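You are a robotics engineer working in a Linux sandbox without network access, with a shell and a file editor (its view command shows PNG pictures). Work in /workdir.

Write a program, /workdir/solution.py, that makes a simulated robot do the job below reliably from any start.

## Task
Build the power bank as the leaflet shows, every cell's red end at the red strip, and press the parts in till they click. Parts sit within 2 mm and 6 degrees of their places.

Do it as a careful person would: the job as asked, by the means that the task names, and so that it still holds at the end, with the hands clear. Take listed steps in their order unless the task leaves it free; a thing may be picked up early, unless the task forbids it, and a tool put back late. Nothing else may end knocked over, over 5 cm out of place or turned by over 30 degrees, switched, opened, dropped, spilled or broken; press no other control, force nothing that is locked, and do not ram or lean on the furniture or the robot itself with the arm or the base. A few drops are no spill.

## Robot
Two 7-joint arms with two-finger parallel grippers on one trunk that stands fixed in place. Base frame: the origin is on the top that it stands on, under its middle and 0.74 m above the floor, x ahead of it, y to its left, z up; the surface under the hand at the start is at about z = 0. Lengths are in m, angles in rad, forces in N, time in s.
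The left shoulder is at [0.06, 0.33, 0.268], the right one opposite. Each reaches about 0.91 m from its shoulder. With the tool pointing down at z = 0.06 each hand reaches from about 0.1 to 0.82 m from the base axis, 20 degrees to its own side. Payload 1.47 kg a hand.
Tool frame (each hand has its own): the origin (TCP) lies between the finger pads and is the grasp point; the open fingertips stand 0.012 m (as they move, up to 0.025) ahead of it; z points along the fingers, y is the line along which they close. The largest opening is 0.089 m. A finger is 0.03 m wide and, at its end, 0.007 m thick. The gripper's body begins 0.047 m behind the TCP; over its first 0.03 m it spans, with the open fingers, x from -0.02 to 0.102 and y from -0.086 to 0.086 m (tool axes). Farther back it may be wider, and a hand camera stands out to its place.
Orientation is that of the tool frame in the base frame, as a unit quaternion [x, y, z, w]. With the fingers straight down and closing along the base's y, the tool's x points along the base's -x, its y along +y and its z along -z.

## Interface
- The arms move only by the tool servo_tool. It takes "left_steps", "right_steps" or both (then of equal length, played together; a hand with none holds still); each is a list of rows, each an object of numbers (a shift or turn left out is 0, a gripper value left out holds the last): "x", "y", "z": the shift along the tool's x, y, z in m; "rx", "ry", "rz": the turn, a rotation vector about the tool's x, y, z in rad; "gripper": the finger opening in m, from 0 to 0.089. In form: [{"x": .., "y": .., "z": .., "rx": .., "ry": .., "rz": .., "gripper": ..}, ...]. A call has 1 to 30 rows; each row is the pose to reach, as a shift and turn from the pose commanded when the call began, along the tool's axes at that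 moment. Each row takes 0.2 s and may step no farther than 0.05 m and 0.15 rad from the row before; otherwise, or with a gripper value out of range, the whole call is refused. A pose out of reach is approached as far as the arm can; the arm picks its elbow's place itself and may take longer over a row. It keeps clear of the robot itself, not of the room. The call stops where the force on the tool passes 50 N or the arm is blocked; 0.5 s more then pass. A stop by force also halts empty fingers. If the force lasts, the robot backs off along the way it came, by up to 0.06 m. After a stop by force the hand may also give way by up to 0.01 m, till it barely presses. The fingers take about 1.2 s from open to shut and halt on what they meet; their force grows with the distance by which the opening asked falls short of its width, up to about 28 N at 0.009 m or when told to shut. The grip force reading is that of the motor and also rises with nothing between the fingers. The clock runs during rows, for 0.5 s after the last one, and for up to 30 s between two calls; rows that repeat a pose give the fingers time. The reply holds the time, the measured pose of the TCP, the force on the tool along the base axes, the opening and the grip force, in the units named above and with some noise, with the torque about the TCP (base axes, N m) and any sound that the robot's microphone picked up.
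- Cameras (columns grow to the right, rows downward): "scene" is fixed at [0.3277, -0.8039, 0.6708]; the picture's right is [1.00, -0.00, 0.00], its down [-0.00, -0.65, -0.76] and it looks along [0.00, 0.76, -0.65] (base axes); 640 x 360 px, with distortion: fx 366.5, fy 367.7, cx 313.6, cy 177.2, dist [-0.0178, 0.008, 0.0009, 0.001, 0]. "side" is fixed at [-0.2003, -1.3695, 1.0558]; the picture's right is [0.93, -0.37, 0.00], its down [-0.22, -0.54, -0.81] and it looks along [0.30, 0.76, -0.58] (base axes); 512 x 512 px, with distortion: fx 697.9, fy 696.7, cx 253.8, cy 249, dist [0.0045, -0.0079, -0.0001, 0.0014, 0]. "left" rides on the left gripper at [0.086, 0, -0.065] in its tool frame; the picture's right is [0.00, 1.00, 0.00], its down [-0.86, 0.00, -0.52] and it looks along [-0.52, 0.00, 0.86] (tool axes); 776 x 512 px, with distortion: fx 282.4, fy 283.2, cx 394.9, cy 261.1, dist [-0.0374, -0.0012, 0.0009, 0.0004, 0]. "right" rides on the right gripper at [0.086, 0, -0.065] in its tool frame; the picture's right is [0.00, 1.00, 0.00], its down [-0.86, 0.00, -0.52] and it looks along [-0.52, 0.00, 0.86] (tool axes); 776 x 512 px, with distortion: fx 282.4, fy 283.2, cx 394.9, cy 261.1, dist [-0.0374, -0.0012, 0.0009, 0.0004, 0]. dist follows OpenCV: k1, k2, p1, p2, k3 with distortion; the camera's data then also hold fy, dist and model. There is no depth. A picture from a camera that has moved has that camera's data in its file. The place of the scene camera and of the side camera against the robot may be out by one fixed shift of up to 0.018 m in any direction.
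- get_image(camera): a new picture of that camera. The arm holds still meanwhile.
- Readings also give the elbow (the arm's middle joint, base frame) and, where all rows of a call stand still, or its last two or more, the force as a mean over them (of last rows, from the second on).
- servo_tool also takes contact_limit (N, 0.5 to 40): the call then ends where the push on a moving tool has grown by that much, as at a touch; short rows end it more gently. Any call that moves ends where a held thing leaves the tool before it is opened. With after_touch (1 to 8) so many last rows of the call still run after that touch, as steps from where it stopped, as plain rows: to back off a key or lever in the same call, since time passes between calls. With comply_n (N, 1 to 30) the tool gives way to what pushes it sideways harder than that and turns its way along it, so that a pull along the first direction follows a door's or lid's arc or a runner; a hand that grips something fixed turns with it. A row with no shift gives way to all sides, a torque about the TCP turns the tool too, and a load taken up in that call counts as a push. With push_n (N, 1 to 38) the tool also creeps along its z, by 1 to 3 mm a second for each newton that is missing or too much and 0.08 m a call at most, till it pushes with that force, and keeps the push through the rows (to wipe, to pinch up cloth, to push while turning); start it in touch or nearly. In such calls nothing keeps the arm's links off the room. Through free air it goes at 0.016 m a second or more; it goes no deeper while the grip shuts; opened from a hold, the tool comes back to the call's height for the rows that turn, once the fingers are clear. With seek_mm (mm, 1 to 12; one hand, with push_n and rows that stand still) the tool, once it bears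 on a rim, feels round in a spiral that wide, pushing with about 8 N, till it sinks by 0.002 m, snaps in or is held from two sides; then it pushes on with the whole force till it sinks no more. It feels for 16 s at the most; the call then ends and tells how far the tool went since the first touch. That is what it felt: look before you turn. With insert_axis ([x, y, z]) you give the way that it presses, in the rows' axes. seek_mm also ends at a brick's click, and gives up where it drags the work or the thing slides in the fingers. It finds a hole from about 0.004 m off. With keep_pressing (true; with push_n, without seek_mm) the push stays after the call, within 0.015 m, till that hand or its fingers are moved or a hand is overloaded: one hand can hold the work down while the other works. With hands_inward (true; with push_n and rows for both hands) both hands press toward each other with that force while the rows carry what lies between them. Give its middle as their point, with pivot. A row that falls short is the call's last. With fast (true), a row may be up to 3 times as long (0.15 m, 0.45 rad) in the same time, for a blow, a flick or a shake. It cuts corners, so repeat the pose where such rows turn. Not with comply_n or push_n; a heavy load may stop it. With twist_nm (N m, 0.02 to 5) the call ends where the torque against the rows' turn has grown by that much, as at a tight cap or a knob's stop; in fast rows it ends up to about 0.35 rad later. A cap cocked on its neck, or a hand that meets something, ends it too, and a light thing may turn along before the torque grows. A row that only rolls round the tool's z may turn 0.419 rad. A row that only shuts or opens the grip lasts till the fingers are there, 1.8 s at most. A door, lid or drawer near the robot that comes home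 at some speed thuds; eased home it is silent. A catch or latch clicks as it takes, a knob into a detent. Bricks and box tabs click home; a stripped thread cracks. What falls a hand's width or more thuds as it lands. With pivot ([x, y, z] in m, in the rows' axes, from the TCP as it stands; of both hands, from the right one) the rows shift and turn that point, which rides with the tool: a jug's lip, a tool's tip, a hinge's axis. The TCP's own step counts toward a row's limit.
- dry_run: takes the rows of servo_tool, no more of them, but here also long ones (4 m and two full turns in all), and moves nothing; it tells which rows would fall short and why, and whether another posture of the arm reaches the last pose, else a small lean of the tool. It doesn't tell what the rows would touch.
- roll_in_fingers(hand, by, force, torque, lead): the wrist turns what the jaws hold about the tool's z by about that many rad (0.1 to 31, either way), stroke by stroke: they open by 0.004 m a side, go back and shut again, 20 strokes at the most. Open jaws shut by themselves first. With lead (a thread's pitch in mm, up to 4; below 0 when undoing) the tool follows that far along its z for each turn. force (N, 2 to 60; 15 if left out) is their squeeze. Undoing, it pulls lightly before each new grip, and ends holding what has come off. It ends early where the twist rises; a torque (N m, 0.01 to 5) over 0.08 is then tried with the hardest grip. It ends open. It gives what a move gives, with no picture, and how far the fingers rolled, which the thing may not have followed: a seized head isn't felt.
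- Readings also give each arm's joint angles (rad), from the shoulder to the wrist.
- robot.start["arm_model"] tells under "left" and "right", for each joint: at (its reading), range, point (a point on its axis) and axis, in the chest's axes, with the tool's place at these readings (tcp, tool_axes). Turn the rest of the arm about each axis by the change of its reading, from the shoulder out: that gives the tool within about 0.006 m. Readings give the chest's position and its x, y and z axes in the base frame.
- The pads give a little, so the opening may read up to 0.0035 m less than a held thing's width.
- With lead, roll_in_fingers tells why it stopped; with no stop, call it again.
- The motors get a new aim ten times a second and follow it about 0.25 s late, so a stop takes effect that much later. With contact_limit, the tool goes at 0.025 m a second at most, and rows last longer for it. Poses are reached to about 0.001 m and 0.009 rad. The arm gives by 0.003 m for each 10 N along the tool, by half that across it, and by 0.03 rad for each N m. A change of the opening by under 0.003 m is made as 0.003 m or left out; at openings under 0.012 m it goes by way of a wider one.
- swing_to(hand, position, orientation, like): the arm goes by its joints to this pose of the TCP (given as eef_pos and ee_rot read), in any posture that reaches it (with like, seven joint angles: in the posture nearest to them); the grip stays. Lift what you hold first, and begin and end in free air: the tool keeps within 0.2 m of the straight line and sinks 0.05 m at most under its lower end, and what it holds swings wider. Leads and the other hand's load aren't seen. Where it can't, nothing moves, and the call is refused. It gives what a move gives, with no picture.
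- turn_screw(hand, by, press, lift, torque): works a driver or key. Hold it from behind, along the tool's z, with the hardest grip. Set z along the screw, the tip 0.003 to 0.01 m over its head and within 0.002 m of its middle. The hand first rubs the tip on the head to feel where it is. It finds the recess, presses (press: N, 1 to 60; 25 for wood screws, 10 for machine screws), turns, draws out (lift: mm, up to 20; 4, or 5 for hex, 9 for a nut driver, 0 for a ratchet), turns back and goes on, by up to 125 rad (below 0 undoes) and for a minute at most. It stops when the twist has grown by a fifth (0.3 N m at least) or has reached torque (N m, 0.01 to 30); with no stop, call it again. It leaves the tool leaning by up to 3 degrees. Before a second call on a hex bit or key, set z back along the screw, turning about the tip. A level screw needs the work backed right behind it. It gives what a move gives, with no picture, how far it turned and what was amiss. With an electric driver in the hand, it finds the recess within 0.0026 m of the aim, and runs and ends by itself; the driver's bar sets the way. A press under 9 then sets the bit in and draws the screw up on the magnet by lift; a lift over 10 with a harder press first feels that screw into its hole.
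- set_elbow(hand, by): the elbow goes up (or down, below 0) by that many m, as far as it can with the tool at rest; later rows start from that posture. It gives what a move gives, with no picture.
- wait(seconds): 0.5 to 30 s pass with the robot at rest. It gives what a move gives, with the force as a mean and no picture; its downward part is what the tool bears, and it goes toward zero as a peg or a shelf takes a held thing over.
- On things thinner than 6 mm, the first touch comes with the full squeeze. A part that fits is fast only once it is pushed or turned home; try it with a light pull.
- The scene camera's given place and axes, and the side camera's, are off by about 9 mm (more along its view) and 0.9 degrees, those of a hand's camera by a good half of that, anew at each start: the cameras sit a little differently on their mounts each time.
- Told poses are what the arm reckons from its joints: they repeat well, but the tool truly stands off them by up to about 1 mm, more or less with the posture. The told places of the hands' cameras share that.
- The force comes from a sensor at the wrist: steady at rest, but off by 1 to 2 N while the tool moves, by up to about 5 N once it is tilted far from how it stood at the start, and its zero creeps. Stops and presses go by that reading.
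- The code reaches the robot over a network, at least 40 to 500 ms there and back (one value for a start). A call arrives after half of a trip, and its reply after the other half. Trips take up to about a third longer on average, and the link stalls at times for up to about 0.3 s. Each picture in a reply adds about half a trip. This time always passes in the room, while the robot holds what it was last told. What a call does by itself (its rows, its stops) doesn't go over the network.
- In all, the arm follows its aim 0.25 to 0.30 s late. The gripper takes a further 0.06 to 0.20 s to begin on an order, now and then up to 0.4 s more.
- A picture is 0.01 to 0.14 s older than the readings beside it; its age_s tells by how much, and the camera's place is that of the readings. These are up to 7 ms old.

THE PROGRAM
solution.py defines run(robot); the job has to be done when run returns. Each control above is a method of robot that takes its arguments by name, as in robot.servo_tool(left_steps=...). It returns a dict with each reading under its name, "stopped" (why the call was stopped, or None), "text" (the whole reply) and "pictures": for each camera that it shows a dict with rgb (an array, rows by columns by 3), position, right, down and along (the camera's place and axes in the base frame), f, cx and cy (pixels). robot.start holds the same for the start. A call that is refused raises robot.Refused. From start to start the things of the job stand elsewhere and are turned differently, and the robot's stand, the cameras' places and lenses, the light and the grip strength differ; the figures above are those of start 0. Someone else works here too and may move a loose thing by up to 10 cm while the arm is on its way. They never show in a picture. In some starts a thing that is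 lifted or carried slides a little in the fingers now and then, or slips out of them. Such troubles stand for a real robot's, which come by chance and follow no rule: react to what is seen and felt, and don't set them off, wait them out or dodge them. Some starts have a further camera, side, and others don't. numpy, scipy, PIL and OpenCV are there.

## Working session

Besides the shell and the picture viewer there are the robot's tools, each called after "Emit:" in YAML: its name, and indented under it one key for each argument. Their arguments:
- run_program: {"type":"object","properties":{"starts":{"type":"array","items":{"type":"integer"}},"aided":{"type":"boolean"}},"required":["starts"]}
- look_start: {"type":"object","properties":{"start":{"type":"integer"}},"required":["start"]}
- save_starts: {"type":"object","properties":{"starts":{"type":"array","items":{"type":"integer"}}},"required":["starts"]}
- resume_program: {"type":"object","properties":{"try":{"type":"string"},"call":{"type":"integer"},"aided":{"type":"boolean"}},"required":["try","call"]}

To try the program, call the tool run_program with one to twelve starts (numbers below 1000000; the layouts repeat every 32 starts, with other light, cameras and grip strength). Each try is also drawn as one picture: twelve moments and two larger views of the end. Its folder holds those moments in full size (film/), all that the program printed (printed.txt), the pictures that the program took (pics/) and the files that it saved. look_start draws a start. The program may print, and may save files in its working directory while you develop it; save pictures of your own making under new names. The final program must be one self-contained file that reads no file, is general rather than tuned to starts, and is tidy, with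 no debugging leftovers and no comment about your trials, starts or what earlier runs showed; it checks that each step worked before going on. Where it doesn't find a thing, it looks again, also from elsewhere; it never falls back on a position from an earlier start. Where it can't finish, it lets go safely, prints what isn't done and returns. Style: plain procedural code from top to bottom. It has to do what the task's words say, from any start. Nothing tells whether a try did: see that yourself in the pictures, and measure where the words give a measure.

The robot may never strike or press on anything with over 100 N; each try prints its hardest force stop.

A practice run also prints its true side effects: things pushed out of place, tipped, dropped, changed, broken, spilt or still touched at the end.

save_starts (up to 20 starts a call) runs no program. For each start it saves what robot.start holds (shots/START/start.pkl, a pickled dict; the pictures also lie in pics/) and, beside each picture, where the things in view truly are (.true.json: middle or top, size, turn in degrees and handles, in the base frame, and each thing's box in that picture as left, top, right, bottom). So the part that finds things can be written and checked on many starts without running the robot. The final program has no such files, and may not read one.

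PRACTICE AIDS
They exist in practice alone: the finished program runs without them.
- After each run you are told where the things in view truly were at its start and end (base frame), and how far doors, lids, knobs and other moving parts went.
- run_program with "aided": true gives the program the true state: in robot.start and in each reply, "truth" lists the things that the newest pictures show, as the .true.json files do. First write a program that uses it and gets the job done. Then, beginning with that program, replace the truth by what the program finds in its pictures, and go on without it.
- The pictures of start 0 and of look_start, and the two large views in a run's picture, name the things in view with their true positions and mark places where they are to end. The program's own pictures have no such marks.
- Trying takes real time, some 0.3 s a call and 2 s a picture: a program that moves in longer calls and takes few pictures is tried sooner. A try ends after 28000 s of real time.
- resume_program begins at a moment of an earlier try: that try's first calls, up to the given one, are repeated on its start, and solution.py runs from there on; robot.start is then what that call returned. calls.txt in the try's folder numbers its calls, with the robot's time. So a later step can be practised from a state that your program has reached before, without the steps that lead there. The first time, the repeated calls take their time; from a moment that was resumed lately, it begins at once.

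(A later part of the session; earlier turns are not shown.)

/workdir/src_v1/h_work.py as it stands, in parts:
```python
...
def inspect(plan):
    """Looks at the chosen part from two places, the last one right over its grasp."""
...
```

```bash
cd /workdir && cat src/h_work.py src/y_dbg.py; cat mk.sh mkd.sh
```

```text
# ---------------------------------------------------------------- handling a part

def holding(plan):
    width = plan["hold"]["width"]
    return abs(opening(plan["hand"]) - width) < min(max(width / 2, 2 * MM), 3 * MM)


def carried_over(plan, tool):
    """The pose above this one at which the held part clears the things on the table."""
    return raised(tool, CARRY_HEIGHT - box_corners(plan["part"][0], tool @ plan["held"])[:, 2].min())


def carry(plan, goal):
    """Takes the held part to a pose above the things; tells whether it arrived there."""
    hand = plan["hand"]
    if not (rise(hand, carried_over(plan, world["aim"][hand])[2, 3], 0.02) and holding(plan)):
        return False
    return play(hand, way_to(hand, goal)) and holding(plan)


def sight_case(plan, view, least_marks, held=()):
    """Renews the case's place from this picture, as the arm's own errors change with its pose."""
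    hand, clear = plan["hand"], unhidden(view)
    case = world["case"][hand]
    for name, place in [*held] + [(name, case @ seat) for name, seat in world["built"] if name in ("cell", "bar")]:
        blot(clear, view, box_corners(name, place))
    seen, numbers, _ = fit_case(view, case, 0.002, clear)
    note_case(plan, seen, numbers)
    if len(numbers) >= least_marks and distance(seen, case) < 4 * MM:
        world["case"][hand] = flat(*seen[:2, 3], 0, yaw_of(seen))


def look_at_seat(plan):
    hand = plan["hand"]
    if travel(hand, carried_over(plan, plan["seated"]), 0.089, plan["posture"]):
        sight_case(plan, take_view(hand), 3)
        world["sighted"][hand] = (plan["posture"], plan["seated"])
    else:
        world["refused"].append((hand, plan["posture"], plan["seated"]))


def look_at_part(plan):
    """Brings the hand over the part, and looks at it from two places unless it was seen all round just now."""
    hand, hover, (name, place) = plan["hand"], plan["hover"], plan["part"]
    asides = [hover @ pose(shift) for shift in ((-0.07, 0, 0), (0, 0.06, 0), (0, -0.06, 0))]
    asides = [aside for aside in asides if awkwardness(hand, aside, 0.02) < 0.25 + awkwardness(hand, hover, 0.02)
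              and suits(hand, aside, plan["posture"])]
    located, views = plan["part"] is world["located"], []
    for spot in [hover] if located else asides[:1] + [hover]:
        arrived = travel(hand, spot, max(plan["gap"], 0.06), plan["posture"])
        if arrived and not located:
            views.append(take_view(hand))
    if not arrived:
        world["refused"].append((hand, plan["posture"], plan["tool"]))
    elif located or look_closely(name, views, place):
        return True
    else:
        look_round(name, place)
    return False


def approach(plan):
    near, close = (plan["tool"] @ pose((0, 0, -back)) for back in (0.045, 0.004))
    last = straight(close, plan["tool"] @ pose((0, 0, 0.003 * plan["hold"]["thin"])), 0.0015)
    return straight(world["aim"][plan["hand"]], near, 0.02), straight(near, close, 0.005) + last


def prepare(name, seat):
    """Chooses a part and a grasp, checks both on the spot and leaves the hand over it; gives that plan, or None."""
    searches, seen = 0, False
    for _ in range(40):
        plan = choose_grasp(name, seat)
        note_plan(name, plan)
        if plan is None:
            if searches == 3:
                return None
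            search_again(name, searches)
            searches, seen = searches + 1, False
            continue
        hand = plan["hand"]
        posture, sighted = world["sighted"].get(hand, (None, None))
        if plan["direct"] and name != "cell" and (posture != plan["posture"] or distance(sighted, plan["seated"]) > 0.04):
            look_at_seat(plan)
        elif not seen or distance(plan["hover"], world["aim"][hand]) > 0.035 or plan["posture"] != world["posture"][hand]:
            seen = look_at_part(plan)
        elif can_reach(hand, sum(approach(plan), [])):
            return plan
        else:
            note("  no reach")
            world["refused"].append((hand, plan["posture"], plan["tool"]))
    return None


def close_on(plan):
    """Moves the open fingers in and shuts them on the part; tells whether they hold it."""
    hand, tool, hold = plan["hand"], plan["tool"], plan["hold"]
    down, last = approach(plan)
    set_fingers(hand, plan["gap"])
    touched = play(hand, down) and not play(hand, last, contact_limit=4)
    short = apply(inverse(measured(hand)), tool[:3, 3])
    note("  short", short * 1000, touched)
    if np.linalg.norm(short) < (3.5 if hold["thin"] else 2.5) * MM:
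        if touched:
            move(hand, measured(hand) @ pose((0, 0, tip_reach(plan["gap"]) - tip_reach(hold["width"]) - 0.4 * MM)))
        set_fingers(hand, 0)
        plan["held"] = pose(apply(inverse(measured(hand)), tool[:3, 3]) * (1, 0, not (touched and hold["thin"]))) @ plan["held"]
    if not holding(plan):
        world["refused"].append((hand, plan["posture"], tool))
        let_go(plan)
    return holding(plan)


def let_go(plan, gap=None):
    hand = plan["hand"]
    set_fingers(hand, gap or plan["gap"])
    move(hand, world["aim"][hand] @ pose((0, 0, -0.035)), 0.008)


def is_mistaken(plan):
    """The lens and the key are only 1 mm longer than high: after a fall the fingers tell which way they lie."""
    name, width = plan["part"][0], plan["hold"]["width"]
    if not world["unmeasured"] or width < 18 * MM:
        return False
    world["unmeasured"] = False
    note("  measured", "%.2f" % (opening(plan["hand"]) / MM), "for", width)
    if (opening(plan["hand"]) > 19.45 * MM) == (width > 19.5 * MM):
        return False
    place = way_round(name, measured(plan["hand"]) @ plan["held"], [], world["last place"][name], ALIKE_TURNS[4:])
    world["located"] = (name, place)
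    world["loose"].append(world["located"])
    let_go(plan)
    return True


def lift(plan):
    hand = plan["hand"]
    if not (move(hand, raised(world["aim"][hand], 0.03), 0.006) and holding(plan)):
        return False
    return move(hand, hover_over(hand, carried_over(plan, world["aim"][hand]), 0), 0.015) and holding(plan)


def hand_over(plan):
    """Passes a part that lay on its side or back to the other hand, which takes it from above; tells whether that worked."""
    giver, taker, second = plan["hand"], other_hand(plan["hand"]), plan["hold"]["second"][1]
    if world["posture"][taker]:
        change_posture(taker, 0)
        world["parked"][taker] = False
        park(taker)
    behind = pose((0, 0, -0.07))
    meeting = next((tools for tools in meeting_poses(plan, second)[:12] if can_reach(giver, arc(giver, tools[0]))
                    and can_reach(taker, arc(taker, tools[1] @ behind) + [tools[1]])), None)
    note("  meeting", meeting and [to_polar(h, t, 0) for h, t in zip((giver, taker), meeting)])
    if meeting is None or not (rise(giver, meeting[0][2, 3] + 0.03, 0.02) and carry(plan, meeting[0])):
        return False
    tool = measured(giver) @ plan["held"] @ second["grasp"]
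    taking = dict(plan, hand=taker, posture=0, hold=dict(second, thin=False), tool=tool, held=inverse(second["grasp"]),
                  gap=second["width"] + 2 * FINGER_PLAY)
    world["parked"][taker] = False
    taken = play(taker, arc(taker, tool @ behind), taking["gap"]) and holding(plan) and close_on(taking)
    note_handover(plan, taking, taken)
    if taken:
        let_go(plan)
        plan.update(taking)
    leaving = other_hand(plan["hand"])
    move(leaving, world["aim"][leaving] @ behind, 0.02)
    park(leaving)
    return taken and holding(plan)


def check_hold(plan):
    """From one picture over the seat: how the part lies in the fingers, and where the case stands."""
    name, view = plan["part"][0], take_view(plan["hand"])
    tool, guess = view["tool"], view["tool"] @ plan["held"]
    sight_case(plan, view, 3 if name == "cell" else 10, [(name, guess)])
    if name == "cell":
        reds = share_of("red", sample(colours_of(view), project(view, apply(guess, grid(flat(0, 0, 6, 0), (4, 30), 2) * MM))))
        if reds[:4].mean() > reds[-4:].mean() + 0.3:
            note("  reversed cell")
            plan["held"] = plan["held"] @ flat(0, 0, 0, np.pi)
            return False
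    pitch = 1e-5 if name == "cell" else 0.015
    lengthwise = (1.5 if plan["part"] is world["located"] else 0.6) * MM
    search, doubt = [5 * MM, 0, 3 * MM, 0, 3 * pitch, 0], np.array([lengthwise, 0.4 * MM, 1.5 * MM, 0.003, pitch, 0.005])
    place, support = fit_edges(name, [view], guess, tool @ pose((0, 0, 0.022)), search, doubt, 0)
    note_held(plan, inverse(tool) @ place, support)
    if support > 0.7:
        plan["held"] = inverse(tool) @ place
        plan["held"][1, 3] = 0
    return True


def lower(plan, goal, limit=4):
    """Lowers the held part gently till it meets something; gives how far above the goal it has stopped, in mm."""
    hand = plan["hand"]
    move(hand, raised(world["aim"][hand], goal[2, 3] - world["aim"][hand][2, 3]), 0.002, contact_limit=limit)
    note_in(plan, (measured(hand)[2, 3] - goal[2, 3]) / MM)
    return (measured(hand)[2, 3] - goal[2, 3]) / MM


def lower_along_wall(plan, goal, outward):
    """A strip that rests on the posts inside its slot is laid against the case's wall, which leads it in."""
    hand = plan["hand"]
    move(hand, raised(measured(hand), 0.8 * MM))
    move(hand, pose(outward * 3.5 * MM) @ world["aim"][hand], 0.0003, contact_limit=3)
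    note_wall(plan)
    move(hand, pose(outward * 0.3 * MM) @ world["aim"][hand])
    return lower(plan, goal, 9)


def push(hand, forces):
    """Pushes harder and harder till the part clicks."""
    for force in forces:
        if not world["clicks"]:
            play(hand, [world["aim"][hand]] * 3, push_n=force)
            note("  push", force, world["clicks"], "%.1f" % (measured(hand)[2, 3] / MM))


def feel_way_in(plan, entry, goal):
    """Lowers the part into its seat; where it meets something, tries again a little aside of where it got deepest."""
    hand, thing = plan["hand"], THINGS[plan["part"][0]]
    axes, inward = world["case"][hand][:3, :2], thing.get("contacts", 0)
    pattern = [(0, 0.7), (0, -0.7), (0.9, 0), (-0.9, 0), (0, 1.4), (0, -1.4), (1.8, 0), (-1.8, 0)]
    if inward:
        pattern = [(along, 0.8 * inward) for along in (0, 1.2, -1.2, 2.5, -2.5)]
    offsets, least = [np.array([0, 1.2 * inward])], np.inf
    while offsets:
        offset = offsets.pop(0)
        if not (move(hand, pose(axes @ offset * MM) @ entry, 0.015) and holding(plan)):
            return False
        above = lower(plan, goal)
        if inward and 2.8 < above < 8.2:
            above = lower_along_wall(plan, goal, -inward * axes[:, 1])
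        if not holding(plan):
            return False
        if plan["hold"]["rim"] == 0 and above < 3:
            push(hand, (16, 24))
        if world["clicks"] or above < thing.get("slack", 2.8):
            return True
        if above < least - 3:
            offsets, least = list(offset + pattern), above
        rise(hand, entry[2, 3] + 0.002, 0.008)
    return False


def put_in(plan, seat):
    """Takes the held part to its seat, lowers it and lets go; tells whether it went in."""
    hand, name, hold = plan["hand"], plan["part"][0], plan["hold"]
    note_seat(plan, seat)
    for _ in range(2):
        if not (carry(plan, carried_over(plan, world["case"][hand] @ seat @ inverse(plan["held"]))) and check_hold(plan)):
            return False
        seated = world["case"][hand] @ seat @ inverse(plan["held"])
        goal = raised(seated, max(hold["rim"] * MM - lowest_fingertip(seated, hold["width"]), 0.5 * MM))
        entry = raised(seated, (40 + THINGS[name]["depth"]) * MM - seat[2, 3])
        entry = raised(entry, max(goal[2, 3] + 4 * MM - entry[2, 3], 0))
        if feel_way_in(plan, entry, goal):
            set_fingers(hand, hold["width"] + (0.007 if name in ("board", "display") else 0.01))
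            rise(hand, entry[2, 3] + 0.012, 0.008)
            return True
    return False


def set_down(plan, spots):
    """Sets the held part down at the first of these poses that the arm reaches; tells whether it did."""
    hand = plan["hand"]
    goals = [spot @ inverse(plan["held"]) for spot in spots]
    goal = next((goal for goal in goals if can_reach(hand, way_to(hand, carried_over(plan, goal)) + [goal])), None)
    note("  set down", goal if goal is None else goal[:3, 3] * 1000)
    if goal is None or not (carry(plan, carried_over(plan, goal)) and move(hand, raised(goal, 0.035), 0.015) and holding(plan)):
        return False
    if move(hand, raised(goal, 0.007), 0.004, contact_limit=3):
        move(hand, raised(goal, -0.006), 0.001, contact_limit=2)
    placed = holding(plan)
    let_go(plan)
    return placed


def press_home(hand, name, seat):
    """Feels with shut fingers whether the part is down in its seat, and presses it till it clicks."""
    thing = THINGS[name]
    top = apply(world["case"][hand] @ seat, (thing.get("grip shift", 0) * MM, 0, thing.get("peak", 0) * MM + tip_reach(0)))
    heading = yaw_of(world["case"][hand]) + (ALONG_Y if name in ("cell", "plate") else ALONG_X)
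    tool = min((pointing_down(*top, heading + flip) for flip in (0, np.pi)),
               key=lambda tool: awkwardness(hand, tool) + distance(tool, world["aim"][hand]))
    above = raised(tool, 0.035)
    if not (travel(hand, above) or travel(hand, above, posture=0)):
        return False
    set_fingers(hand, 0)
    move(hand, raised(tool, 0.012), 0.015)
    touched = not move(hand, raised(tool, -0.005), 0.002, contact_limit=3)
    proud = measured(hand)[2, 3] - tool[2, 3]
    note("  press", name, touched, "proud %.1f" % (proud / MM))
    if touched and proud < 4 * MM:
        push(hand, (14, 22, 30) if thing.get("clicks") else (10,))
    flush = touched and abs(measured(hand)[2, 3] - tool[2, 3]) < 3.5 * MM and abs(proud) < 2.5 * MM
    move(hand, raised(tool, max(TRAVEL_HEIGHT - tool[2, 3], 0.04)), 0.02)
    note_after(hand, name, seat)
    return world["clicks"] > 0 if thing.get("clicks") else flush


# ---------------------------------------------------------------- the job

def seat_under(name, place):
    """The open seat in which the part lies, the right way round; or None."""
    for seat in open_seats(name):
        off = inverse(world["case"]["left"] @ seat) @ place
        if np.abs(off[:2, 3]).max() < 3 * MM and off[2, 3] < 5 * MM and off[1, 1] > 0.99 and off[2, 2] > 0.99:
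            return seat
    return None


def build_in(name):
    """Puts such a part into an open seat and presses it home; gives that seat, or None."""
    world.update(clicks=0, refused=[], unmeasured=False)
    for _ in range(10):
        seat = open_seats(name)[0]
        plan = prepare(name, seat)
        if plan is None:
            return None
        world["loose"] = [part for part in world["loose"] if part is not plan["part"]]
        gripped, placed = close_on(plan), False
        if gripped and is_mistaken(plan):
            continue
        from_above = gripped and lift(plan) and (plan["hold"]["grasp"][2, 2] < -0.8 or hand_over(plan))
        before = None if gripped else plan["part"][1]
        if from_above and plan["direct"] and put_in(plan, seat):
            if world["clicks"] or press_home(plan["hand"], name, seat):
                return seat
            before = world["case"][plan["hand"]] @ seat
        elif holding(plan):
            placed = from_above and set_down(plan, free_spots(plan)[:40:4])
            if holding(plan):
                world["refused"].append((plan["hand"], plan["posture"], plan["tool"]))
                set_down(plan, [plan["part"][1]])
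            if holding(plan):
                return None
        if before is None:
            before = world["last hold"][plan["hand"]] @ plan["held"]
        note("  look round", "placed" if placed else "LOST", before[:3, 3] * 1000)
        rise(plan["hand"], TRAVEL_HEIGHT)
        if look_round(name, before):
            world["unmeasured"] &= not (placed and upright(world["located"][1]))
            seat = seat_under(*world["located"])
            if seat is not None and (world["clicks"] or press_home(plan["hand"], name, seat)):
                world["loose"].pop()
                return seat
    return None


def run(robot):
    start_up(robot)
    if not find_case():
        print("Not done: I could not find the case.")
        return
    find_loose_parts()
    for name, _ in STEPS:
        seat = build_in(name)
        if seat is None:
            print("Not done: the", name, "and the steps after it.")
            break
        world["built"].append((name, seat))
    for hand in HANDS:
        park(hand)




np.set_printoptions(precision=1, suppress=True, linewidth=220)
import pickle
def extra(r): return ' | '.join(l for l in r['text'].split('\n') if l.strip() and not any(l.startswith(k) for k in ('left_','right_','chest','clock','truth','left joints','right joints','stopped in row')))[:260]
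def log(*a):
    with open('log.txt','a') as f: print(*a,file=f)
def note(*a):
    log(*a)
    with open('notes.txt','a') as f: print(*a,file=f)
def six(T): return np.r_[T[:3,3]*1000,np.degrees(turn_of(T))]
CALLS=[0]
def note_move(hand, miss, r, options):
    e=extra(r)
    log(' mv',CALLS[0],hand[0],'t%.0f'%r['clock'],'at',np.array(r[hand+'_eef_pos'])*1000,'miss',miss*1000,'F',np.array(r[hand+'_wrist_force']),'op %.1f'%(r[hand+'_opening']*1000),options or '','STOP' if r['stopped'] else '',e,'q',' '.join('%.1f'%q for q in r[hand+'_joint angles']))
    if 'out of reach' in e or (r['stopped'] and not options) or ('heard' in e and 'snap' not in e): note('!!',CALLS[0],hand,e[:150],r['stopped'])
def note_swing(hand, like, tool):
    r=world['reply'];log(' swing',CALLS[0],hand[0],'t%.0f'%r['clock'],np.round(r[hand+'_joint angles'],2).tolist(),(measured(hand)[:3,3]-tool[:3,3])*1000,extra(r))
def note_fit(*a): pass
def note_score(name,s,P): log('  found',name,'%.2f'%s,P[:3,3]*1000,'%.0f'%np.degrees(yaw_of(P)))
NAMES={'red c':'red strip','white c':'white strip','blue':'board','charge':'display','orange':'plate','white t':'lens','purple':'key','green':'cell','yellow':'bar'}
def true_of(name,near):
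    T=[t for t in TRUTH[0] or [] if any(t['name'].startswith(k) and v==name for k,v in NAMES.items())]
    return min(T,key=lambda t:np.linalg.norm(np.array(t['centre'])-near)) if T else None
def versus(name,P):
    t=true_of(name,P[:3,3])
    if t is None: return ''
    c=np.array(t['centre'])+(0,0,0 if name=='cell' else THINGS[name]['depth']*MM/2)
    return 'true %s %.0f tilt %s'%(apply(inverse(P),c)*1000,np.degrees(wrap(2*(np.radians(t['yaw'])-yaw_of(P)))/2),t.get('tilt') if name!='cell' else '')
def note_close(name,half,fits): note('  close',half,*['%s %.0f s%.2f %s;'%(P[:3,3]*1000,np.degrees(yaw_of(P)),s,versus(name,P)) for P,s in fits])
LASTPLAN=[None]
def note_plan(name,p):
    TAG[0]=name
    if p is None: return note('plan',name,None)
    pol=to_polar(p['hand'],p['tool'],0)
    note('plan',name,'call',CALLS[0],'t%.0f'%world['reply']['clock'],p['hand'],'cost %.1f'%p['cost'],'w%.0f'%(p['hold']['width']*1000),'p%d'%p['posture'],'' if p['direct'] else 'FETCH z%.1f'%p['hold']['grasp'][2,2],p['part'][1][:3,3]*1000,'r%.0f tw%.1f lean %.2f %.2f'%(np.linalg.norm(tip_offset(p['hand'],p['tool']))*1000,pol[3],pol[4],pol[5]))
    LASTPLAN[0]=p
def note_case(p,case,numbers): note('  case',len(numbers),six(inverse(world['case'][p['hand']])@case)[[0,1,2,5]],'view',len(_VIEWS)-1)
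def note_held(p,held,s): note('  held',six(inverse(p['held'])@held),'s%.2f'%s,'op %.1f'%(opening(p['hand'])*1000),versus(p['part'][0],measured(p['hand'])@p['held']))
SEAT=[None]
def note_seat(p,seat): SEAT[0]=seat
def inseat(p): return six(inverse(world['case'][p['hand']]@SEAT[0])@measured(p['hand'])@p['held'])[[0,1,2,5]]
def note_in(p,above): note('  in above %.1f'%above,inseat(p),'call',CALLS[0])
def note_wall(p): note('  wall',inseat(p),np.array(world['reply'][p['hand']+'_wrist_force']))
def note_located(name,P,s):
    c=apply(P,np.array(THINGS[name]['body'][0][2])*MM);t=true_of(name,c)
    note('  located',name,'s%.2f'%s,c*1000,'yaw %.0f tilt %.0f'%(np.degrees(yaw_of(P)),np.degrees(np.arccos(P[2,2]))),t and ('true',np.array(t['centre'])*1000,t['yaw'],t.get('tilt')),'view',len(_VIEWS)-4)
def note_handover(p,q,taken):
    r=world['reply'];note('  handover',taken,'op',r['left_opening'],r['right_opening'],'F',np.array(r['left_wrist_force']),np.array(r['right_wrist_force']),'call',CALLS[0])
def note_after(hand,name,seat):
    TAG[0]='after '+name;take_view(hand);note('  after',versus(name,world['case'][hand]@seat))
_VIEWS=[];_take=take_view;TAG=['']
def take_view(hand):
    v=_take(hand);d={k:x for k,x in v.items() if k!='rgb'};d['tag']=TAG[0];d['truth']=TRUTH[0];d['mount']=world['mount'][hand].copy();d['call']=CALLS[0]
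    d['case']=dict(world['case']);d['plan']={k:x for k,x in (LASTPLAN[0] or {}).items() if k!='hold'};d['built']=list(world['built']);d['loose']=list(world['loose'])
    _VIEWS.append(d);pickle.dump(_VIEWS,open('views.pkl','wb'));log(' view',len(_VIEWS)-1,hand,TAG[0]);return v
TRUTH=[None];_start=start_up
class _Spy:
    def __init__(s,r): s.r=r
    def __getattr__(s,k):
        if k!='start': CALLS[0]+=1
        return getattr(s.r,k)
    def get_image(s,**k):
        CALLS[0]+=1;r=s.r.get_image(**k);TRUTH[0]=r.get('truth');return r
def start_up(robot): _start(_Spy(robot))
#!/bin/bash
cd /workdir/src && cat "$@" > ../solution.py && python3 -m py_compile ../solution.py && wc -l ../solution.py
#!/bin/bash
/workdir/mk.sh a_head.py k_things.py b_arm.py c_see.py d_case.py e_fit.py e_loc.py f_look.py g_plan.py h_work.py y_dbg.py "$@"
```

```bash
cd /workdir && cat off.py ed.py mkres.py st.py show.py; cat src/t_x.py src/t_res.py; cat mkdrops.py tl.py
```

```text
import glob,json,re,os,sys,time,pickle
for f in ('a_head','k_things','b_arm','c_see','d_case','e_fit','e_loc','f_look','g_plan','h_work'):
    if os.path.exists(f'/workdir/src/{f}.py'): exec(open(f'/workdir/src/{f}.py').read())
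from mont import mont
from truth import truth
np.set_printoptions(precision=1,suppress=True,linewidth=220)
NOM=np.eye(4);_a=np.radians(31.0)
def load(f,gap=.0888):
    p=json.load(open(f[:-4]+'.json'));hand='left' if 'left' in os.path.basename(f) else 'right'
    told=np.eye(4);told[:3]=np.column_stack([p[k] for k in ('right','down','along','position')])
    return dict(hand=hand,rgb=cv2.imread(f)[:,:,::-1].copy(),told=told,tool=told@inverse(NOM),gap=gap,focal=np.array([p['f'],p['fy']]),centre=np.array([p['cx'],p['cy']]),dist=np.array(p['dist'],float),file=f)
_s=pickle.load(open('/workdir/shots/7/start.pkl','rb'));_p=_s['pictures']['right']
_t=np.eye(4);_t[:3]=np.column_stack([_p[k] for k in ('right','down','along','position')])
NOM=inverse(pose(_s['right_eef_pos'],Rotation.from_quat(_s['right_ee_rot']).as_rotvec()))@_t
def pics(d): return [f for f in sorted(glob.glob(d+'/pics/*t.png')) if '000_' not in f]
def bgr(v): return np.ascontiguousarray(v['rgb'][...,::-1])
NAMES={'red c':'red strip','white c':'white strip','blue':'board','charge':'display','orange':'plate','white t':'lens','purple':'key','green':'cell','yellow':'bar'}
def tposes(T):
    out=[]
    for t in T or []:
        n=[v for k,v in NAMES.items() if t['name'].startswith(k)]
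        if n: out.append((n[0],flat(*t['centre'][:2],t['centre'][2] if n[0]=='cell' else THINGS[n[0]]['heights'][0]*MM,np.radians(t['yaw']))))
    return out
def loadrun(d):
    V=pickle.load(open(d+'/views.pkl','rb'));F=pics(d)
    for v,f in zip(V,F): v['rgb']=cv2.imread(f)[:,:,::-1].copy();v['file']=f
    V=V[:len(F)]
    world['mount']={h:np.zeros(6) for h in HANDS}
    world['table colour']={h:table_colour([v for v in V[:8] if v['hand']==h]) for h in HANDS}
    for v in V: world['mount'][v['hand']]=v['mount']
    if d in DATA:
        if not os.path.exists(d+'/cal.pkl'):
            jig=find('jig',V[:8],(.28,0),(.2,.5))[0];C={}
            for h in HANDS:
                W=[v for v in V[8:18] if v['hand']==h]
                c=max((fit_case(W[0],fit_case(W[0],flat(*jig[:2,3],0,yaw_of(jig)+t),.014)[0],.003) for t in (0,np.pi)),key=lambda f:len(f[1]))[0]
                C[h]=calibrate(h,[(v,*fit_case(v,c,.003)[1:]) for v in W],c)
            pickle.dump((world['mount'],C),open(d+'/cal.pkl','wb'))
        world['mount'],world['case']=pickle.load(open(d+'/cal.pkl','rb'))
    return V
DATA=['runs/018_start26']+sorted(glob.glob('runs/019_*'))
def crop(v,P,half=50,k=3,gain=150):
    u=project(v,P[:3,3]).round().astype(int);i=np.clip(colours_of(v)*gain,0,255).astype(np.uint8)[...,::-1]
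    i=cv2.copyMakeBorder(i,700,700,700,700,0)[700+u[1]-half:700+u[1]+half,700+u[0]-half:700+u[0]+half]
    return cv2.resize(i,None,fx=k,fy=k,interpolation=cv2.INTER_CUBIC),lambda p:(p-u+half+.5)*k-.5
LAST={}
def note_fit(name,seen,targets,P): LAST.update(seen=seen,targets=targets,P=P)
def drawfit(i,half=60,k=3,centre=None):
    v,_,_,pts,ac=LAST['seen'][i];t,sharp=LAST['targets'][i];P=LAST['P']
    im,f=crop(v,P if centre is None else centre,half,k);im=np.ascontiguousarray(im);px=project(v,apply(P,pts));e=t-(px*ac).sum(1)
    for p,a,ee,s in zip(px,ac,e,sharp):
        cv2.circle(im,tuple((f(p)*16).astype(int)),20,(0,255,0) if s and abs(ee)<1.3 else (0,0,255),-1,cv2.LINE_AA,4)
    return im
SC=[]
def note_score(n,s,P): SC.append(s)
def drop(e):
    world['table colour']=e['tc'];world['mount']=e['mount'];v=e['views'][0];world['case']=v['case'];world['jig']=('jig',raised(v['case'][v['hand']],.013));world['loose']=list(v['loose']);world['built']=[];world['front']=world['jig'][1][0,3]+.08
    return [dict(v,rgb=cv2.imread(v['file'])[:,:,::-1].copy()) for v in e['views']]
def sub(f,a,b,n=None):
    s=open('/workdir/src/'+f).read();assert a in s,(f,a)
    open('/workdir/src/'+f,'w').write(s.replace(a,b))
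def between(f,a,b,new):
    s=open('/workdir/src/'+f).read();i=s.index(a);j=s.index(b,i) if b else len(s)
    open('/workdir/src/'+f,'w').write(s[:i]+new+s[j:])
from off import *
import base64
# mkres.py run call : state as of the last view at or before that call
d=glob.glob('runs/%s*'%sys.argv[1])[0];call=int(sys.argv[2]);V=loadrun(d);W=[v for v in V if v['call']<=call];v=W[-1]
post={h:0 for h in HANDS}
for l in open(d+'/log.txt'):
    m=re.match(r' swing (\d+) (\w) t\d+ (\[.*?\])',l)
    if m and int(m[1])<=call:
        h='left' if m[2]=='l' else 'right';q=eval(m[3]);post[h]=0 if abs(q[2])<1.2 else int(np.sign(q[2]*-OUTER_SIDE[h]))
S={'mount':{h:[w for w in W if w['hand']==h][-1]['mount'] for h in HANDS},'table colour':world['table colour'],'case':v['case'],'built':v['built'],'loose':v['loose'],'posture':post,
   'parked':{h:h!=v['hand'] for h in HANDS},'front':v['case']['left'][0,3]+.08,'jig':('jig',raised(v['case']['left'],.013))}
for h in HANDS:
    if not S['mount'][h].any(): S['mount'][h]=world['mount'][h]
def plain(x):
    if isinstance(x,np.ndarray): return ('ARR',x.tolist(),str(x.dtype))
    if isinstance(x,dict): return {k:plain(y) for k,y in x.items()}
    if isinstance(x,(list,tuple)): return type(x)(plain(y) for y in x)
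    if isinstance(x,np.generic): return x.item()
    return x
open('src/t_res.py','w').write('''
inf=np.inf
def unplain(x):
    if isinstance(x,tuple) and len(x)==3 and isinstance(x[0],str) and x[0]=='ARR': return np.array(x[1],x[2])
    if isinstance(x,dict): return {k:unplain(y) for k,y in x.items()}
    if isinstance(x,(list,tuple)): return type(x)(unplain(y) for y in x)
    return x
STATE=unplain(%r)
PLAN=unplain(%r)
def resume(robot):
    CALLS[0]=%d
    world.update(STATE,robot=_Spy(robot),reply=robot.start,clicks=0,aim={})
    for h in HANDS: world['aim'][h]=measured(h)
'''%(plain(S),plain(v['plan']),call))
print(post,v['tag'],len(v['built']))
import sys,glob,re,collections
rows=collections.defaultdict(list)
for pat in sys.argv[2:]:
  for d in sorted(glob.glob('runs/%s*'%pat)):
    name=None;cur=None
    for l in open(d+'/notes.txt'):
        m=re.match(r'plan (.*?) call \d+ t\d+ (\w+) cost \S+ w (\S+) p(\S+)',l)
        if m: name=m[1];tag='%s %s w%s p%s'%(d.split('start')[1],m[2][0],m[3],m[4])
        m=re.match(r'  case (\d+) \[(.*?)\]',l)
        if m: cur=[tag,'n'+m[1],'[%s]'%' '.join(m[2].split())];rows[name].append(cur)
        m=re.match(r'  held \[(.*?)\] s(\S+)',l)
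        if m: v=m[1].split();cur.append('h[%s %s %s] s%s |'%(v[0],v[2],v[5],m[2]))
        m=re.match(r'  in \[.*?\] above (\S+) \[(.*?)\]',l)
        if m: v=m[2].split();cur.append('(%s,%s)%s'%(v[0],v[1],v[2]))
        m=re.match(r'  press .* proud (\S+) then (\S+) F (\d+) clicks (\d)',l)
        if m and cur: cur.append('P%s F%s c%s'%(m[1],m[3],m[4]))
for n in sys.argv[1].split(','):
    n=n.replace('_',' ');print('==',n)
    for r in rows[n]: print(' '.join(r)[:200])
from off import *
# show.py run cols half k view[:x,y,z]...   crops round the fingertips (or round a case point)
d=glob.glob('runs/%s*'%sys.argv[1])[0];V=loadrun(d);cols,half,k=int(sys.argv[2]),int(sys.argv[3]),float(sys.argv[4]);ims=[];lab=[]
for a in sys.argv[5:]:
    n,_,w=a.partition(':');v=V[int(n)]
    P=v['tool']@pose((0,0,.03)) if not w else v['plan']['part'][1] if w=='p' else v['case'][v['hand']]@pose(np.array(eval(w))*MM)
    im,_=crop(v,P,half,k,255);im=np.clip((im/255.)**.7*235,0,255).astype(np.uint8);ims.append(im);lab.append(n+' '+v['tag'])
cv2.imwrite('v/m1.png',mont(ims,cols,1,lab))
def run(robot):
    start_up(robot);find_case();find_loose_parts()
    rng=np.random.default_rng(int(abs(world['case']['left'][0,3])*1e7)%100000)
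    seats={n:pose(np.multiply(p,MM)) for n,p in STEPS[::-1]}
    for name in ['red strip','white strip','board','display','plate','lens','key','cell','cell','bar','cover']:
        try:
            plan=choose_grasp(name,seats[name],0.01)
            if plan is None: continue
            TAG[0]='';inspect(plan);plan=choose_grasp(name,seats[name],0.01)
            if plan is None or distance(plan['hover'],world['aim'][plan['hand']])>.1: continue
            hand=plan['hand'];LASTPLAN[0]=plan
            if not can_reach(hand,sum(approach(plan),[])): continue
            world['loose']=[p for p in world['loose'] if p is not plan['part']]
            if take(plan):
                s=world['case'][hand]@seats[name]@inverse(plan['held']);way=arc(hand,raised(s,TRAVEL_HEIGHT-s[2,3]))
                k=int(np.clip(rng.uniform(.15,1.15),0,.999)*len(way));play(hand,way[:k+1])
                if name!='cover' and rng.random()<.55:
                    ax=np.array([1.,0,0]) if rng.random()<.7 else np.array([0,1.,0])
                    move(hand,raised(world['aim'][hand],.02)@pose(turn=ax*rng.choice([-1,1])*rng.uniform(.4,.8)*(.4 if ax[1] and 'strip' in name else 1)))
                set_fingers(hand,.089)
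            at=measured(hand)[:3,3];rise(hand,.14);move(hand,pointing_down(*world['aim'][hand][:3,3],yaw_of(world['aim'][hand])))
            TAG[0]='first '+name;take_view(hand)
            t=true_of(name,at*(1,1,0));c=np.array(t['centre']) if t else at
            if np.linalg.norm((c-at)[:2])>.2: c=at
            note('drop',name,at*1000,c*1000,t and (t['yaw'],t.get('tilt')),'view',len(_VIEWS))
            c=c+rng.normal(0,.012,3)
            hand=min(HANDS,key=lambda h:abs(np.linalg.norm(c[:2]-SHOULDER[h])-.42))
            r,b=to_polar(hand,pointing_down(*c,0),0)[:2];TAG[0]='drop '+name
            for tw in (-2.3,-.8,.8,2.3):
                travel(hand,from_polar(hand,np.clip(r,.26,.66),b,.11,tw),.089,0);take_view(hand)
        except robot.Refused as e: note('refused',e);break
    for h in HANDS: park(h)

inf=np.inf
def unplain(x):
    if isinstance(x,tuple) and len(x)==3 and isinstance(x[0],str) and x[0]=='ARR': return np.array(x[1],x[2])
    if isinstance(x,dict): return {k:unplain(y) for k,y in x.items()}
    if isinstance(x,(list,tuple)): return type(x)(unplain(y) for y in x)
    return x
STATE=unplain({'mount': {'left': ('ARR', [-0.0028926435783764044, -0.001301868337428878, 0.003029009832195289, 0.0006575054266136023, -0.002966532760544445, -0.0010377773916245322], 'float64'), 'right': ('ARR', [-0.0012975931364877628, 0.0020251458074479972, 0.004105698466316073, -0.000540666020254265, 0.0066705011481787745, 0.00437623529109738], 'float64')}, 'table colour': {'left': ('ARR', [140.6472625732422, 139.3253631591797, 139.9998016357422], 'float32'), 'right': ('ARR', [194.31272888183594, 196.25326538085938, 199.44529724121094], 'float32')}, 'case': {'right': ('ARR', [[-0.00499664019826801, 0.9999875167154483, 0.0, 0.3207907416021307], [-0.9999875167154483, -0.00499664019826801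, -0.0, -0.01988444087378913], [-0.0, 0.0, 1.0, 0.0], [0.0, 0.0, 0.0, 1.0]], 'float64'), 'left': ('ARR', [[-0.0023026434656066574, 0.999997348913021, 0.0, 0.3184365587372871], [-0.999997348913021, -0.0023026434656066574, -0.0, -0.020976933715065222], [-0.0, 0.0, 1.0, 0.0], [0.0, 0.0, 0.0, 1.0]], 'float64')}, 'built': [('red strip', ('ARR', [[1.0, 0.0, 0.0, -0.0185], [0.0, 1.0, 0.0, 0.0352], [0.0, 0.0, 1.0, 0.032], [0.0, 0.0, 0.0, 1.0]], 'float64')), ('white strip', ('ARR', [[1.0, 0.0, 0.0, -0.0185], [0.0, 1.0, 0.0, -0.0352], [0.0, 0.0, 1.0, 0.032], [0.0, 0.0, 0.0, 1.0]], 'float64')), ('board', ('ARR', [[1.0, 0.0, 0.0, 0.08600000000000001], [0.0, 1.0, 0.0, 0.0], [0.0, 0.0, 1.0, 0.0235], [0.0, 0.0, 0.0, 1.0]], 'float64'))], 'loose': [('cover', ('ARR', [[-0.1564344650402309, -0.9876883405951378, 0.0, 0.47], [0.9876883405951378, -0.1564344650402309, 0.0, -0.312], [0.0, 0.0, 1.0, 0.02], [0.0, 0.0, 0.0, 1.0]], 'float64')), ('bar', ('ARR', [[0.20791169081775895, 0.9781476007338056, 0.0, 0.305], [-0.9781476007338056, 0.20791169081775895, 0.0, -0.3325], [0.0, 0.0, 0.9999999999999999, 0.017], [0.0, 0.0, 0.0, 1.0]], 'float64')), ('cell', ('ARR', [[-0.2125652895529772, 0.9771468659711594, 0.0, 0.274], [-0.9771468659711594, -0.2125652895529772, 0.0, 0.14200000000000002], [0.0, 0.0, 1.0, 0.012], [0.0, 0.0, 0.0, 1.0]], 'float64')), ('cell', ('ARR', [[-2.220446049250313e-16, 1.0, 0.0, 0.28200000000000003], [-1.0, -2.220446049250313e-16, 0.0, 0.23], [0.0, 0.0, 1.0, 0.012], [0.0, 0.0, 0.0, 1.0]], 'float64')), ('cell', ('ARR', [[0.8412535328311811, -0.5406408174555976, 0.0, 0.162], [0.5406408174555976, 0.8412535328311811, 0.0, 0.462], [0.0, 0.0, 0.9999999999999999, 0.012], [0.0, 0.0, 0.0, 1.0]], 'float64')), ('cell', ('ARR', [[2.220446049250313e-16, -1.0, 0.0, 0.28400000000000003], [1.0, 2.220446049250313e-16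, 0.0, 0.196], [0.0, 0.0, 1.0, 0.012], [0.0, 0.0, 0.0, 1.0]], 'float64')), ('cell', ('ARR', [[-0.9898214418809327, -0.14231483827328517, 0.0, 0.336], [0.14231483827328517, -0.9898214418809327, 0.0, 0.34600000000000003], [0.0, 0.0, 0.9999999999999999, 0.012], [0.0, 0.0, 0.0, 1.0]], 'float64')), ('cell', ('ARR', [[-0.654860733945285, -0.7557495743542583, 0.0, 0.17], [0.7557495743542583, -0.654860733945285, 0.0, 0.41000000000000003], [0.0, 0.0, 1.0, 0.012], [0.0, 0.0, 0.0, 1.0]], 'float64')), ('cell', ('ARR', [[2.220446049250313e-16, -1.0, 0.0, 0.28400000000000003], [1.0, 2.220446049250313e-16, 0.0, 0.264], [0.0, 0.0, 1.0, 0.012], [0.0, 0.0, 0.0, 1.0]], 'float64')), ('cell', ('ARR', [[0.9594929736144974, -0.28173255684142967, 0.0, 0.364], [0.28173255684142967, 0.9594929736144974, 0.0, 0.32], [0.0, 0.0, 0.9999999999999999, 0.012], [0.0, 0.0, 0.0, 1.0]], 'float64')), ('plate', ('ARR', [[0.23344536385590536, 0.9723699203976766, 0.0, 0.272], [-0.9723699203976766, 0.23344536385590536, 0.0, -0.448], [0.0, 0.0, 1.0, 0.023], [0.0, 0.0, 0.0, 1.0]], 'float64')), ('key', ('ARR', [[0.11196447610330777, 0.9937122098932425, 0.0, 0.254], [-0.9937122098932425, 0.11196447610330777, 0.0, -0.399], [0.0, 0.0, 1.0, 0.023], [0.0, 0.0, 0.0, 1.0]], 'float64')), ('lens', ('ARR', [[0.22252093395631417, 0.9749279121818237, 0.0, 0.2435], [-0.9749279121818237, 0.22252093395631417, 0.0, -0.34800000000000003], [0.0, 0.0, 1.0, 0.023], [0.0, 0.0, 0.0, 1.0]], 'float64'))], 'posture': {'left': 0, 'right': 1}, 'parked': {'left': True, 'right': False}, 'front': 0.3984365587372871, 'jig': ('jig', ('ARR', [[-0.0023026434656066574, 0.999997348913021, 0.0, 0.3184365587372871], [-0.999997348913021, -0.0023026434656066574, 0.0, -0.020976933715065222], [0.0, 0.0, 1.0, 0.013], [0.0, 0.0, 0.0, 1.0]], 'float64'))})
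PLAN=unplain({'cost': 0.3747908231341104, 'hand': 'right', 'posture': 1, 'part': ('display', ('ARR', [[0.19901936206050092, 0.9799955569658979, 4.303638833187898e-05, 0.23253790347210096], [-0.9799955354476089, 0.1990193479040473, 0.00022285107631116904, -0.29928724498240483], [0.00020982799070805804, -8.652714746897583e-05, 0.9999999742426332, 0.017529826741228716], [0.0, 0.0, 0.0, 1.0]], 'float64')), 'grip': (0.0, 28, 4, 0, 0), 'gap': 0.04, 'direct': True, 'tool': ('ARR', [[0.19901936644169177, -0.9799955570211263, 0.0, 0.23273692283854266], [-0.9799955570211263, -0.19901936644169177, 0.0, -0.30026724053942594], [0.0, 0.0, -1.0, 0.03866982674122872], [0.0, 0.0, 0.0, 1.0]], 'float64'), 'held': ('ARR', [[1.0, 0.0, 0.0, -0.0011414325896684776], [0.0, -1.0, 0.0, 0.0], [0.0, 0.0, -1.0, 0.020869659310066593], [0.0, 0.0, 0.0, 1.0]], 'float64'), 'hover': ('ARR', [[0.19901936644169177, -0.9799955570211263, 0.0, 0.24724639333965898], [-0.9799955570211263, -0.19901936644169177, 0.0, -0.2977697629346337], [0.0, 0.0, -1.0, 0.12366982674122873], [0.0, 0.0, 0.0, 1.0]], 'float64'), 'seat': ('ARR', [[1.0, 0.0, 0.0, 0.084], [0.0, 1.0, 0.0, 0.0], [0.0, 0.0, 1.0, 0.032], [0.0, 0.0, 0.0, 1.0]], 'float64')})
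def resume(robot):
    CALLS[0]=158
    world.update(STATE,robot=_Spy(robot),reply=robot.start,clicks=0,aim={})
    for h in HANDS: world['aim'][h]=measured(h)
from off import *
D=[]
for d in sorted(glob.glob('runs/027_*')):
    V=pickle.load(open(d+'/views.pkl','rb'));F=pics(d);W=loadrun(d)
    for l in open(d+'/notes.txt'):
        m=re.match(r'drop (.*?) \[(.*?)\] \[(.*?)\] (.*) view (\d+)',l)
        if not m: continue
        k=int(m[5]);vs=[dict(v) for v in W[k:k+4]]
        for v in vs: del v['rgb'];v.pop('plan')
        D.append(dict(run=d,name=m[1],at=np.array(m[2].split(),float)*MM,c=np.array(m[3].split(),float)*MM,info=m[4],views=vs,tc=dict(world['table colour']),mount=dict(world['mount'])))
    del W
pickle.dump(D,open('drops.pkl','wb'));print(len(D))
from off import *
D=pickle.load(open('drops.pkl','rb'));names=sys.argv[1].replace('_',' ').split(',');ims=[];lab=[]
def box(im,f,v,name,P):
    _,h,c=BODIES[name][0];C=corners(*[(-s,s) for s in h]);px=f(project(v,apply(P,(C+c)*MM)))
    for i in range(8):
        for j in range(i):
            if (C[i]!=C[j]).sum()==1: cv2.line(im,tuple((px[i]*16).astype(int)),tuple((px[j]*16).astype(int)),(0,255,255) if C[i][2]>0<C[j][2] else (255,0,255),1,cv2.LINE_AA,4)
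for i,e in enumerate(D):
    if e['name'] not in names and str(i) not in names: continue
    name=e['name'];V=drop(e);pl=pickle.load(open(e['run']+'/views.pkl','rb'));pl=[v for v in pl if v['call']==V[0]['call']][0]['plan']
    near=flat(*e['at'],yaw_of(world['jig'][1]));t=time.time();P,s=locate(name,V,near,.15)
    c=apply(P,np.array(BODIES[name][0][2])*MM);err=(c-e['c'])*1000
    ax=P[:3,1] if name=='cell' else P[:3,0]
    print(i,name,'s%.2f'%s,'err',err,'yaw %.0f tilt %.0f'%(np.degrees(yaw_of(P)),np.degrees(np.arccos(P[2,2]))),e['info'],'%.0fs'%(time.time()-t),'BAD' if np.linalg.norm(err)>3 else '',flush=True)
    if len(sys.argv)>2:
        hs=max(BODIES[name][0][1]);half=int(hs*1.7+20)
        for v in (V[1],V[3]):
            im,f=crop(v,pose(c),half,128/half,170);im=np.ascontiguousarray(im);box(im,f,v,name,P);ims.append(cv2.resize(im,(256,256)));lab.append('%d %.2f'%(i,s))
if ims: cv2.imwrite('v/m1.png',mont(ims,6,1,lab))
```

```bash
cd /workdir && cat > undef.py <<'EOF'
"""poor man's pyflakes: undefined globals and unused top-level names"""
import dis, sys, builtins, ast
src=open(sys.argv[1] if len(sys.argv)>1 else 'solution.py').read()
g={}
code=compile(src,'solution.py','exec'); exec(code,g)
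used=set()
def walk(c):
    for i in dis.get_instructions(c):
        if i.opname in('LOAD_GLOBAL','LOAD_NAME'):
            used.add(i.argval)
            if i.argval not in g and not hasattr(builtins,i.argval): print('undefined',i.argval,'in',c.co_name)
    for k in c.co_consts:
        if hasattr(k,'co_code'): walk(k)
walk(code)
print('unused',[k for k in g if k not in used and not k.startswith('__')])
# call arity
import inspect
for n in ast.walk(ast.parse(src)):
    if isinstance(n,ast.Call) and isinstance(n.func,ast.Name) and inspect.isfunction(g.get(n.func.id)):
        if any(isinstance(a,ast.Starred) for a in n.args) or any(k.arg is None for k in n.keywords): continue
        try: inspect.signature(g[n.func.id]).bind(*n.args,**{k.arg:1 for k in n.keywords})
        except TypeError as e: print('arity',n.func.id,n.lineno,e)
# unused locals
for f in ast.walk(ast.parse(src)):
    if isinstance(f,ast.FunctionDef):
        st={x.id for x in ast.walk(f) if isinstance(x,ast.Name) and isinstance(x.ctx,ast.Store)}|{a.arg for a in f.args.args}
        ld={x.id for x in ast.walk(f) if isinstance(x,ast.Name) and isinstance(x.ctx,ast.Load)}
        u=st-ld-{'_'}
        if u and not f.name.startswith('note'): print('unused local',f.name,u)
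EOF
./mkd.sh && python3 undef.py
```

```text
1641 ../solution.py
unused ['run']
```

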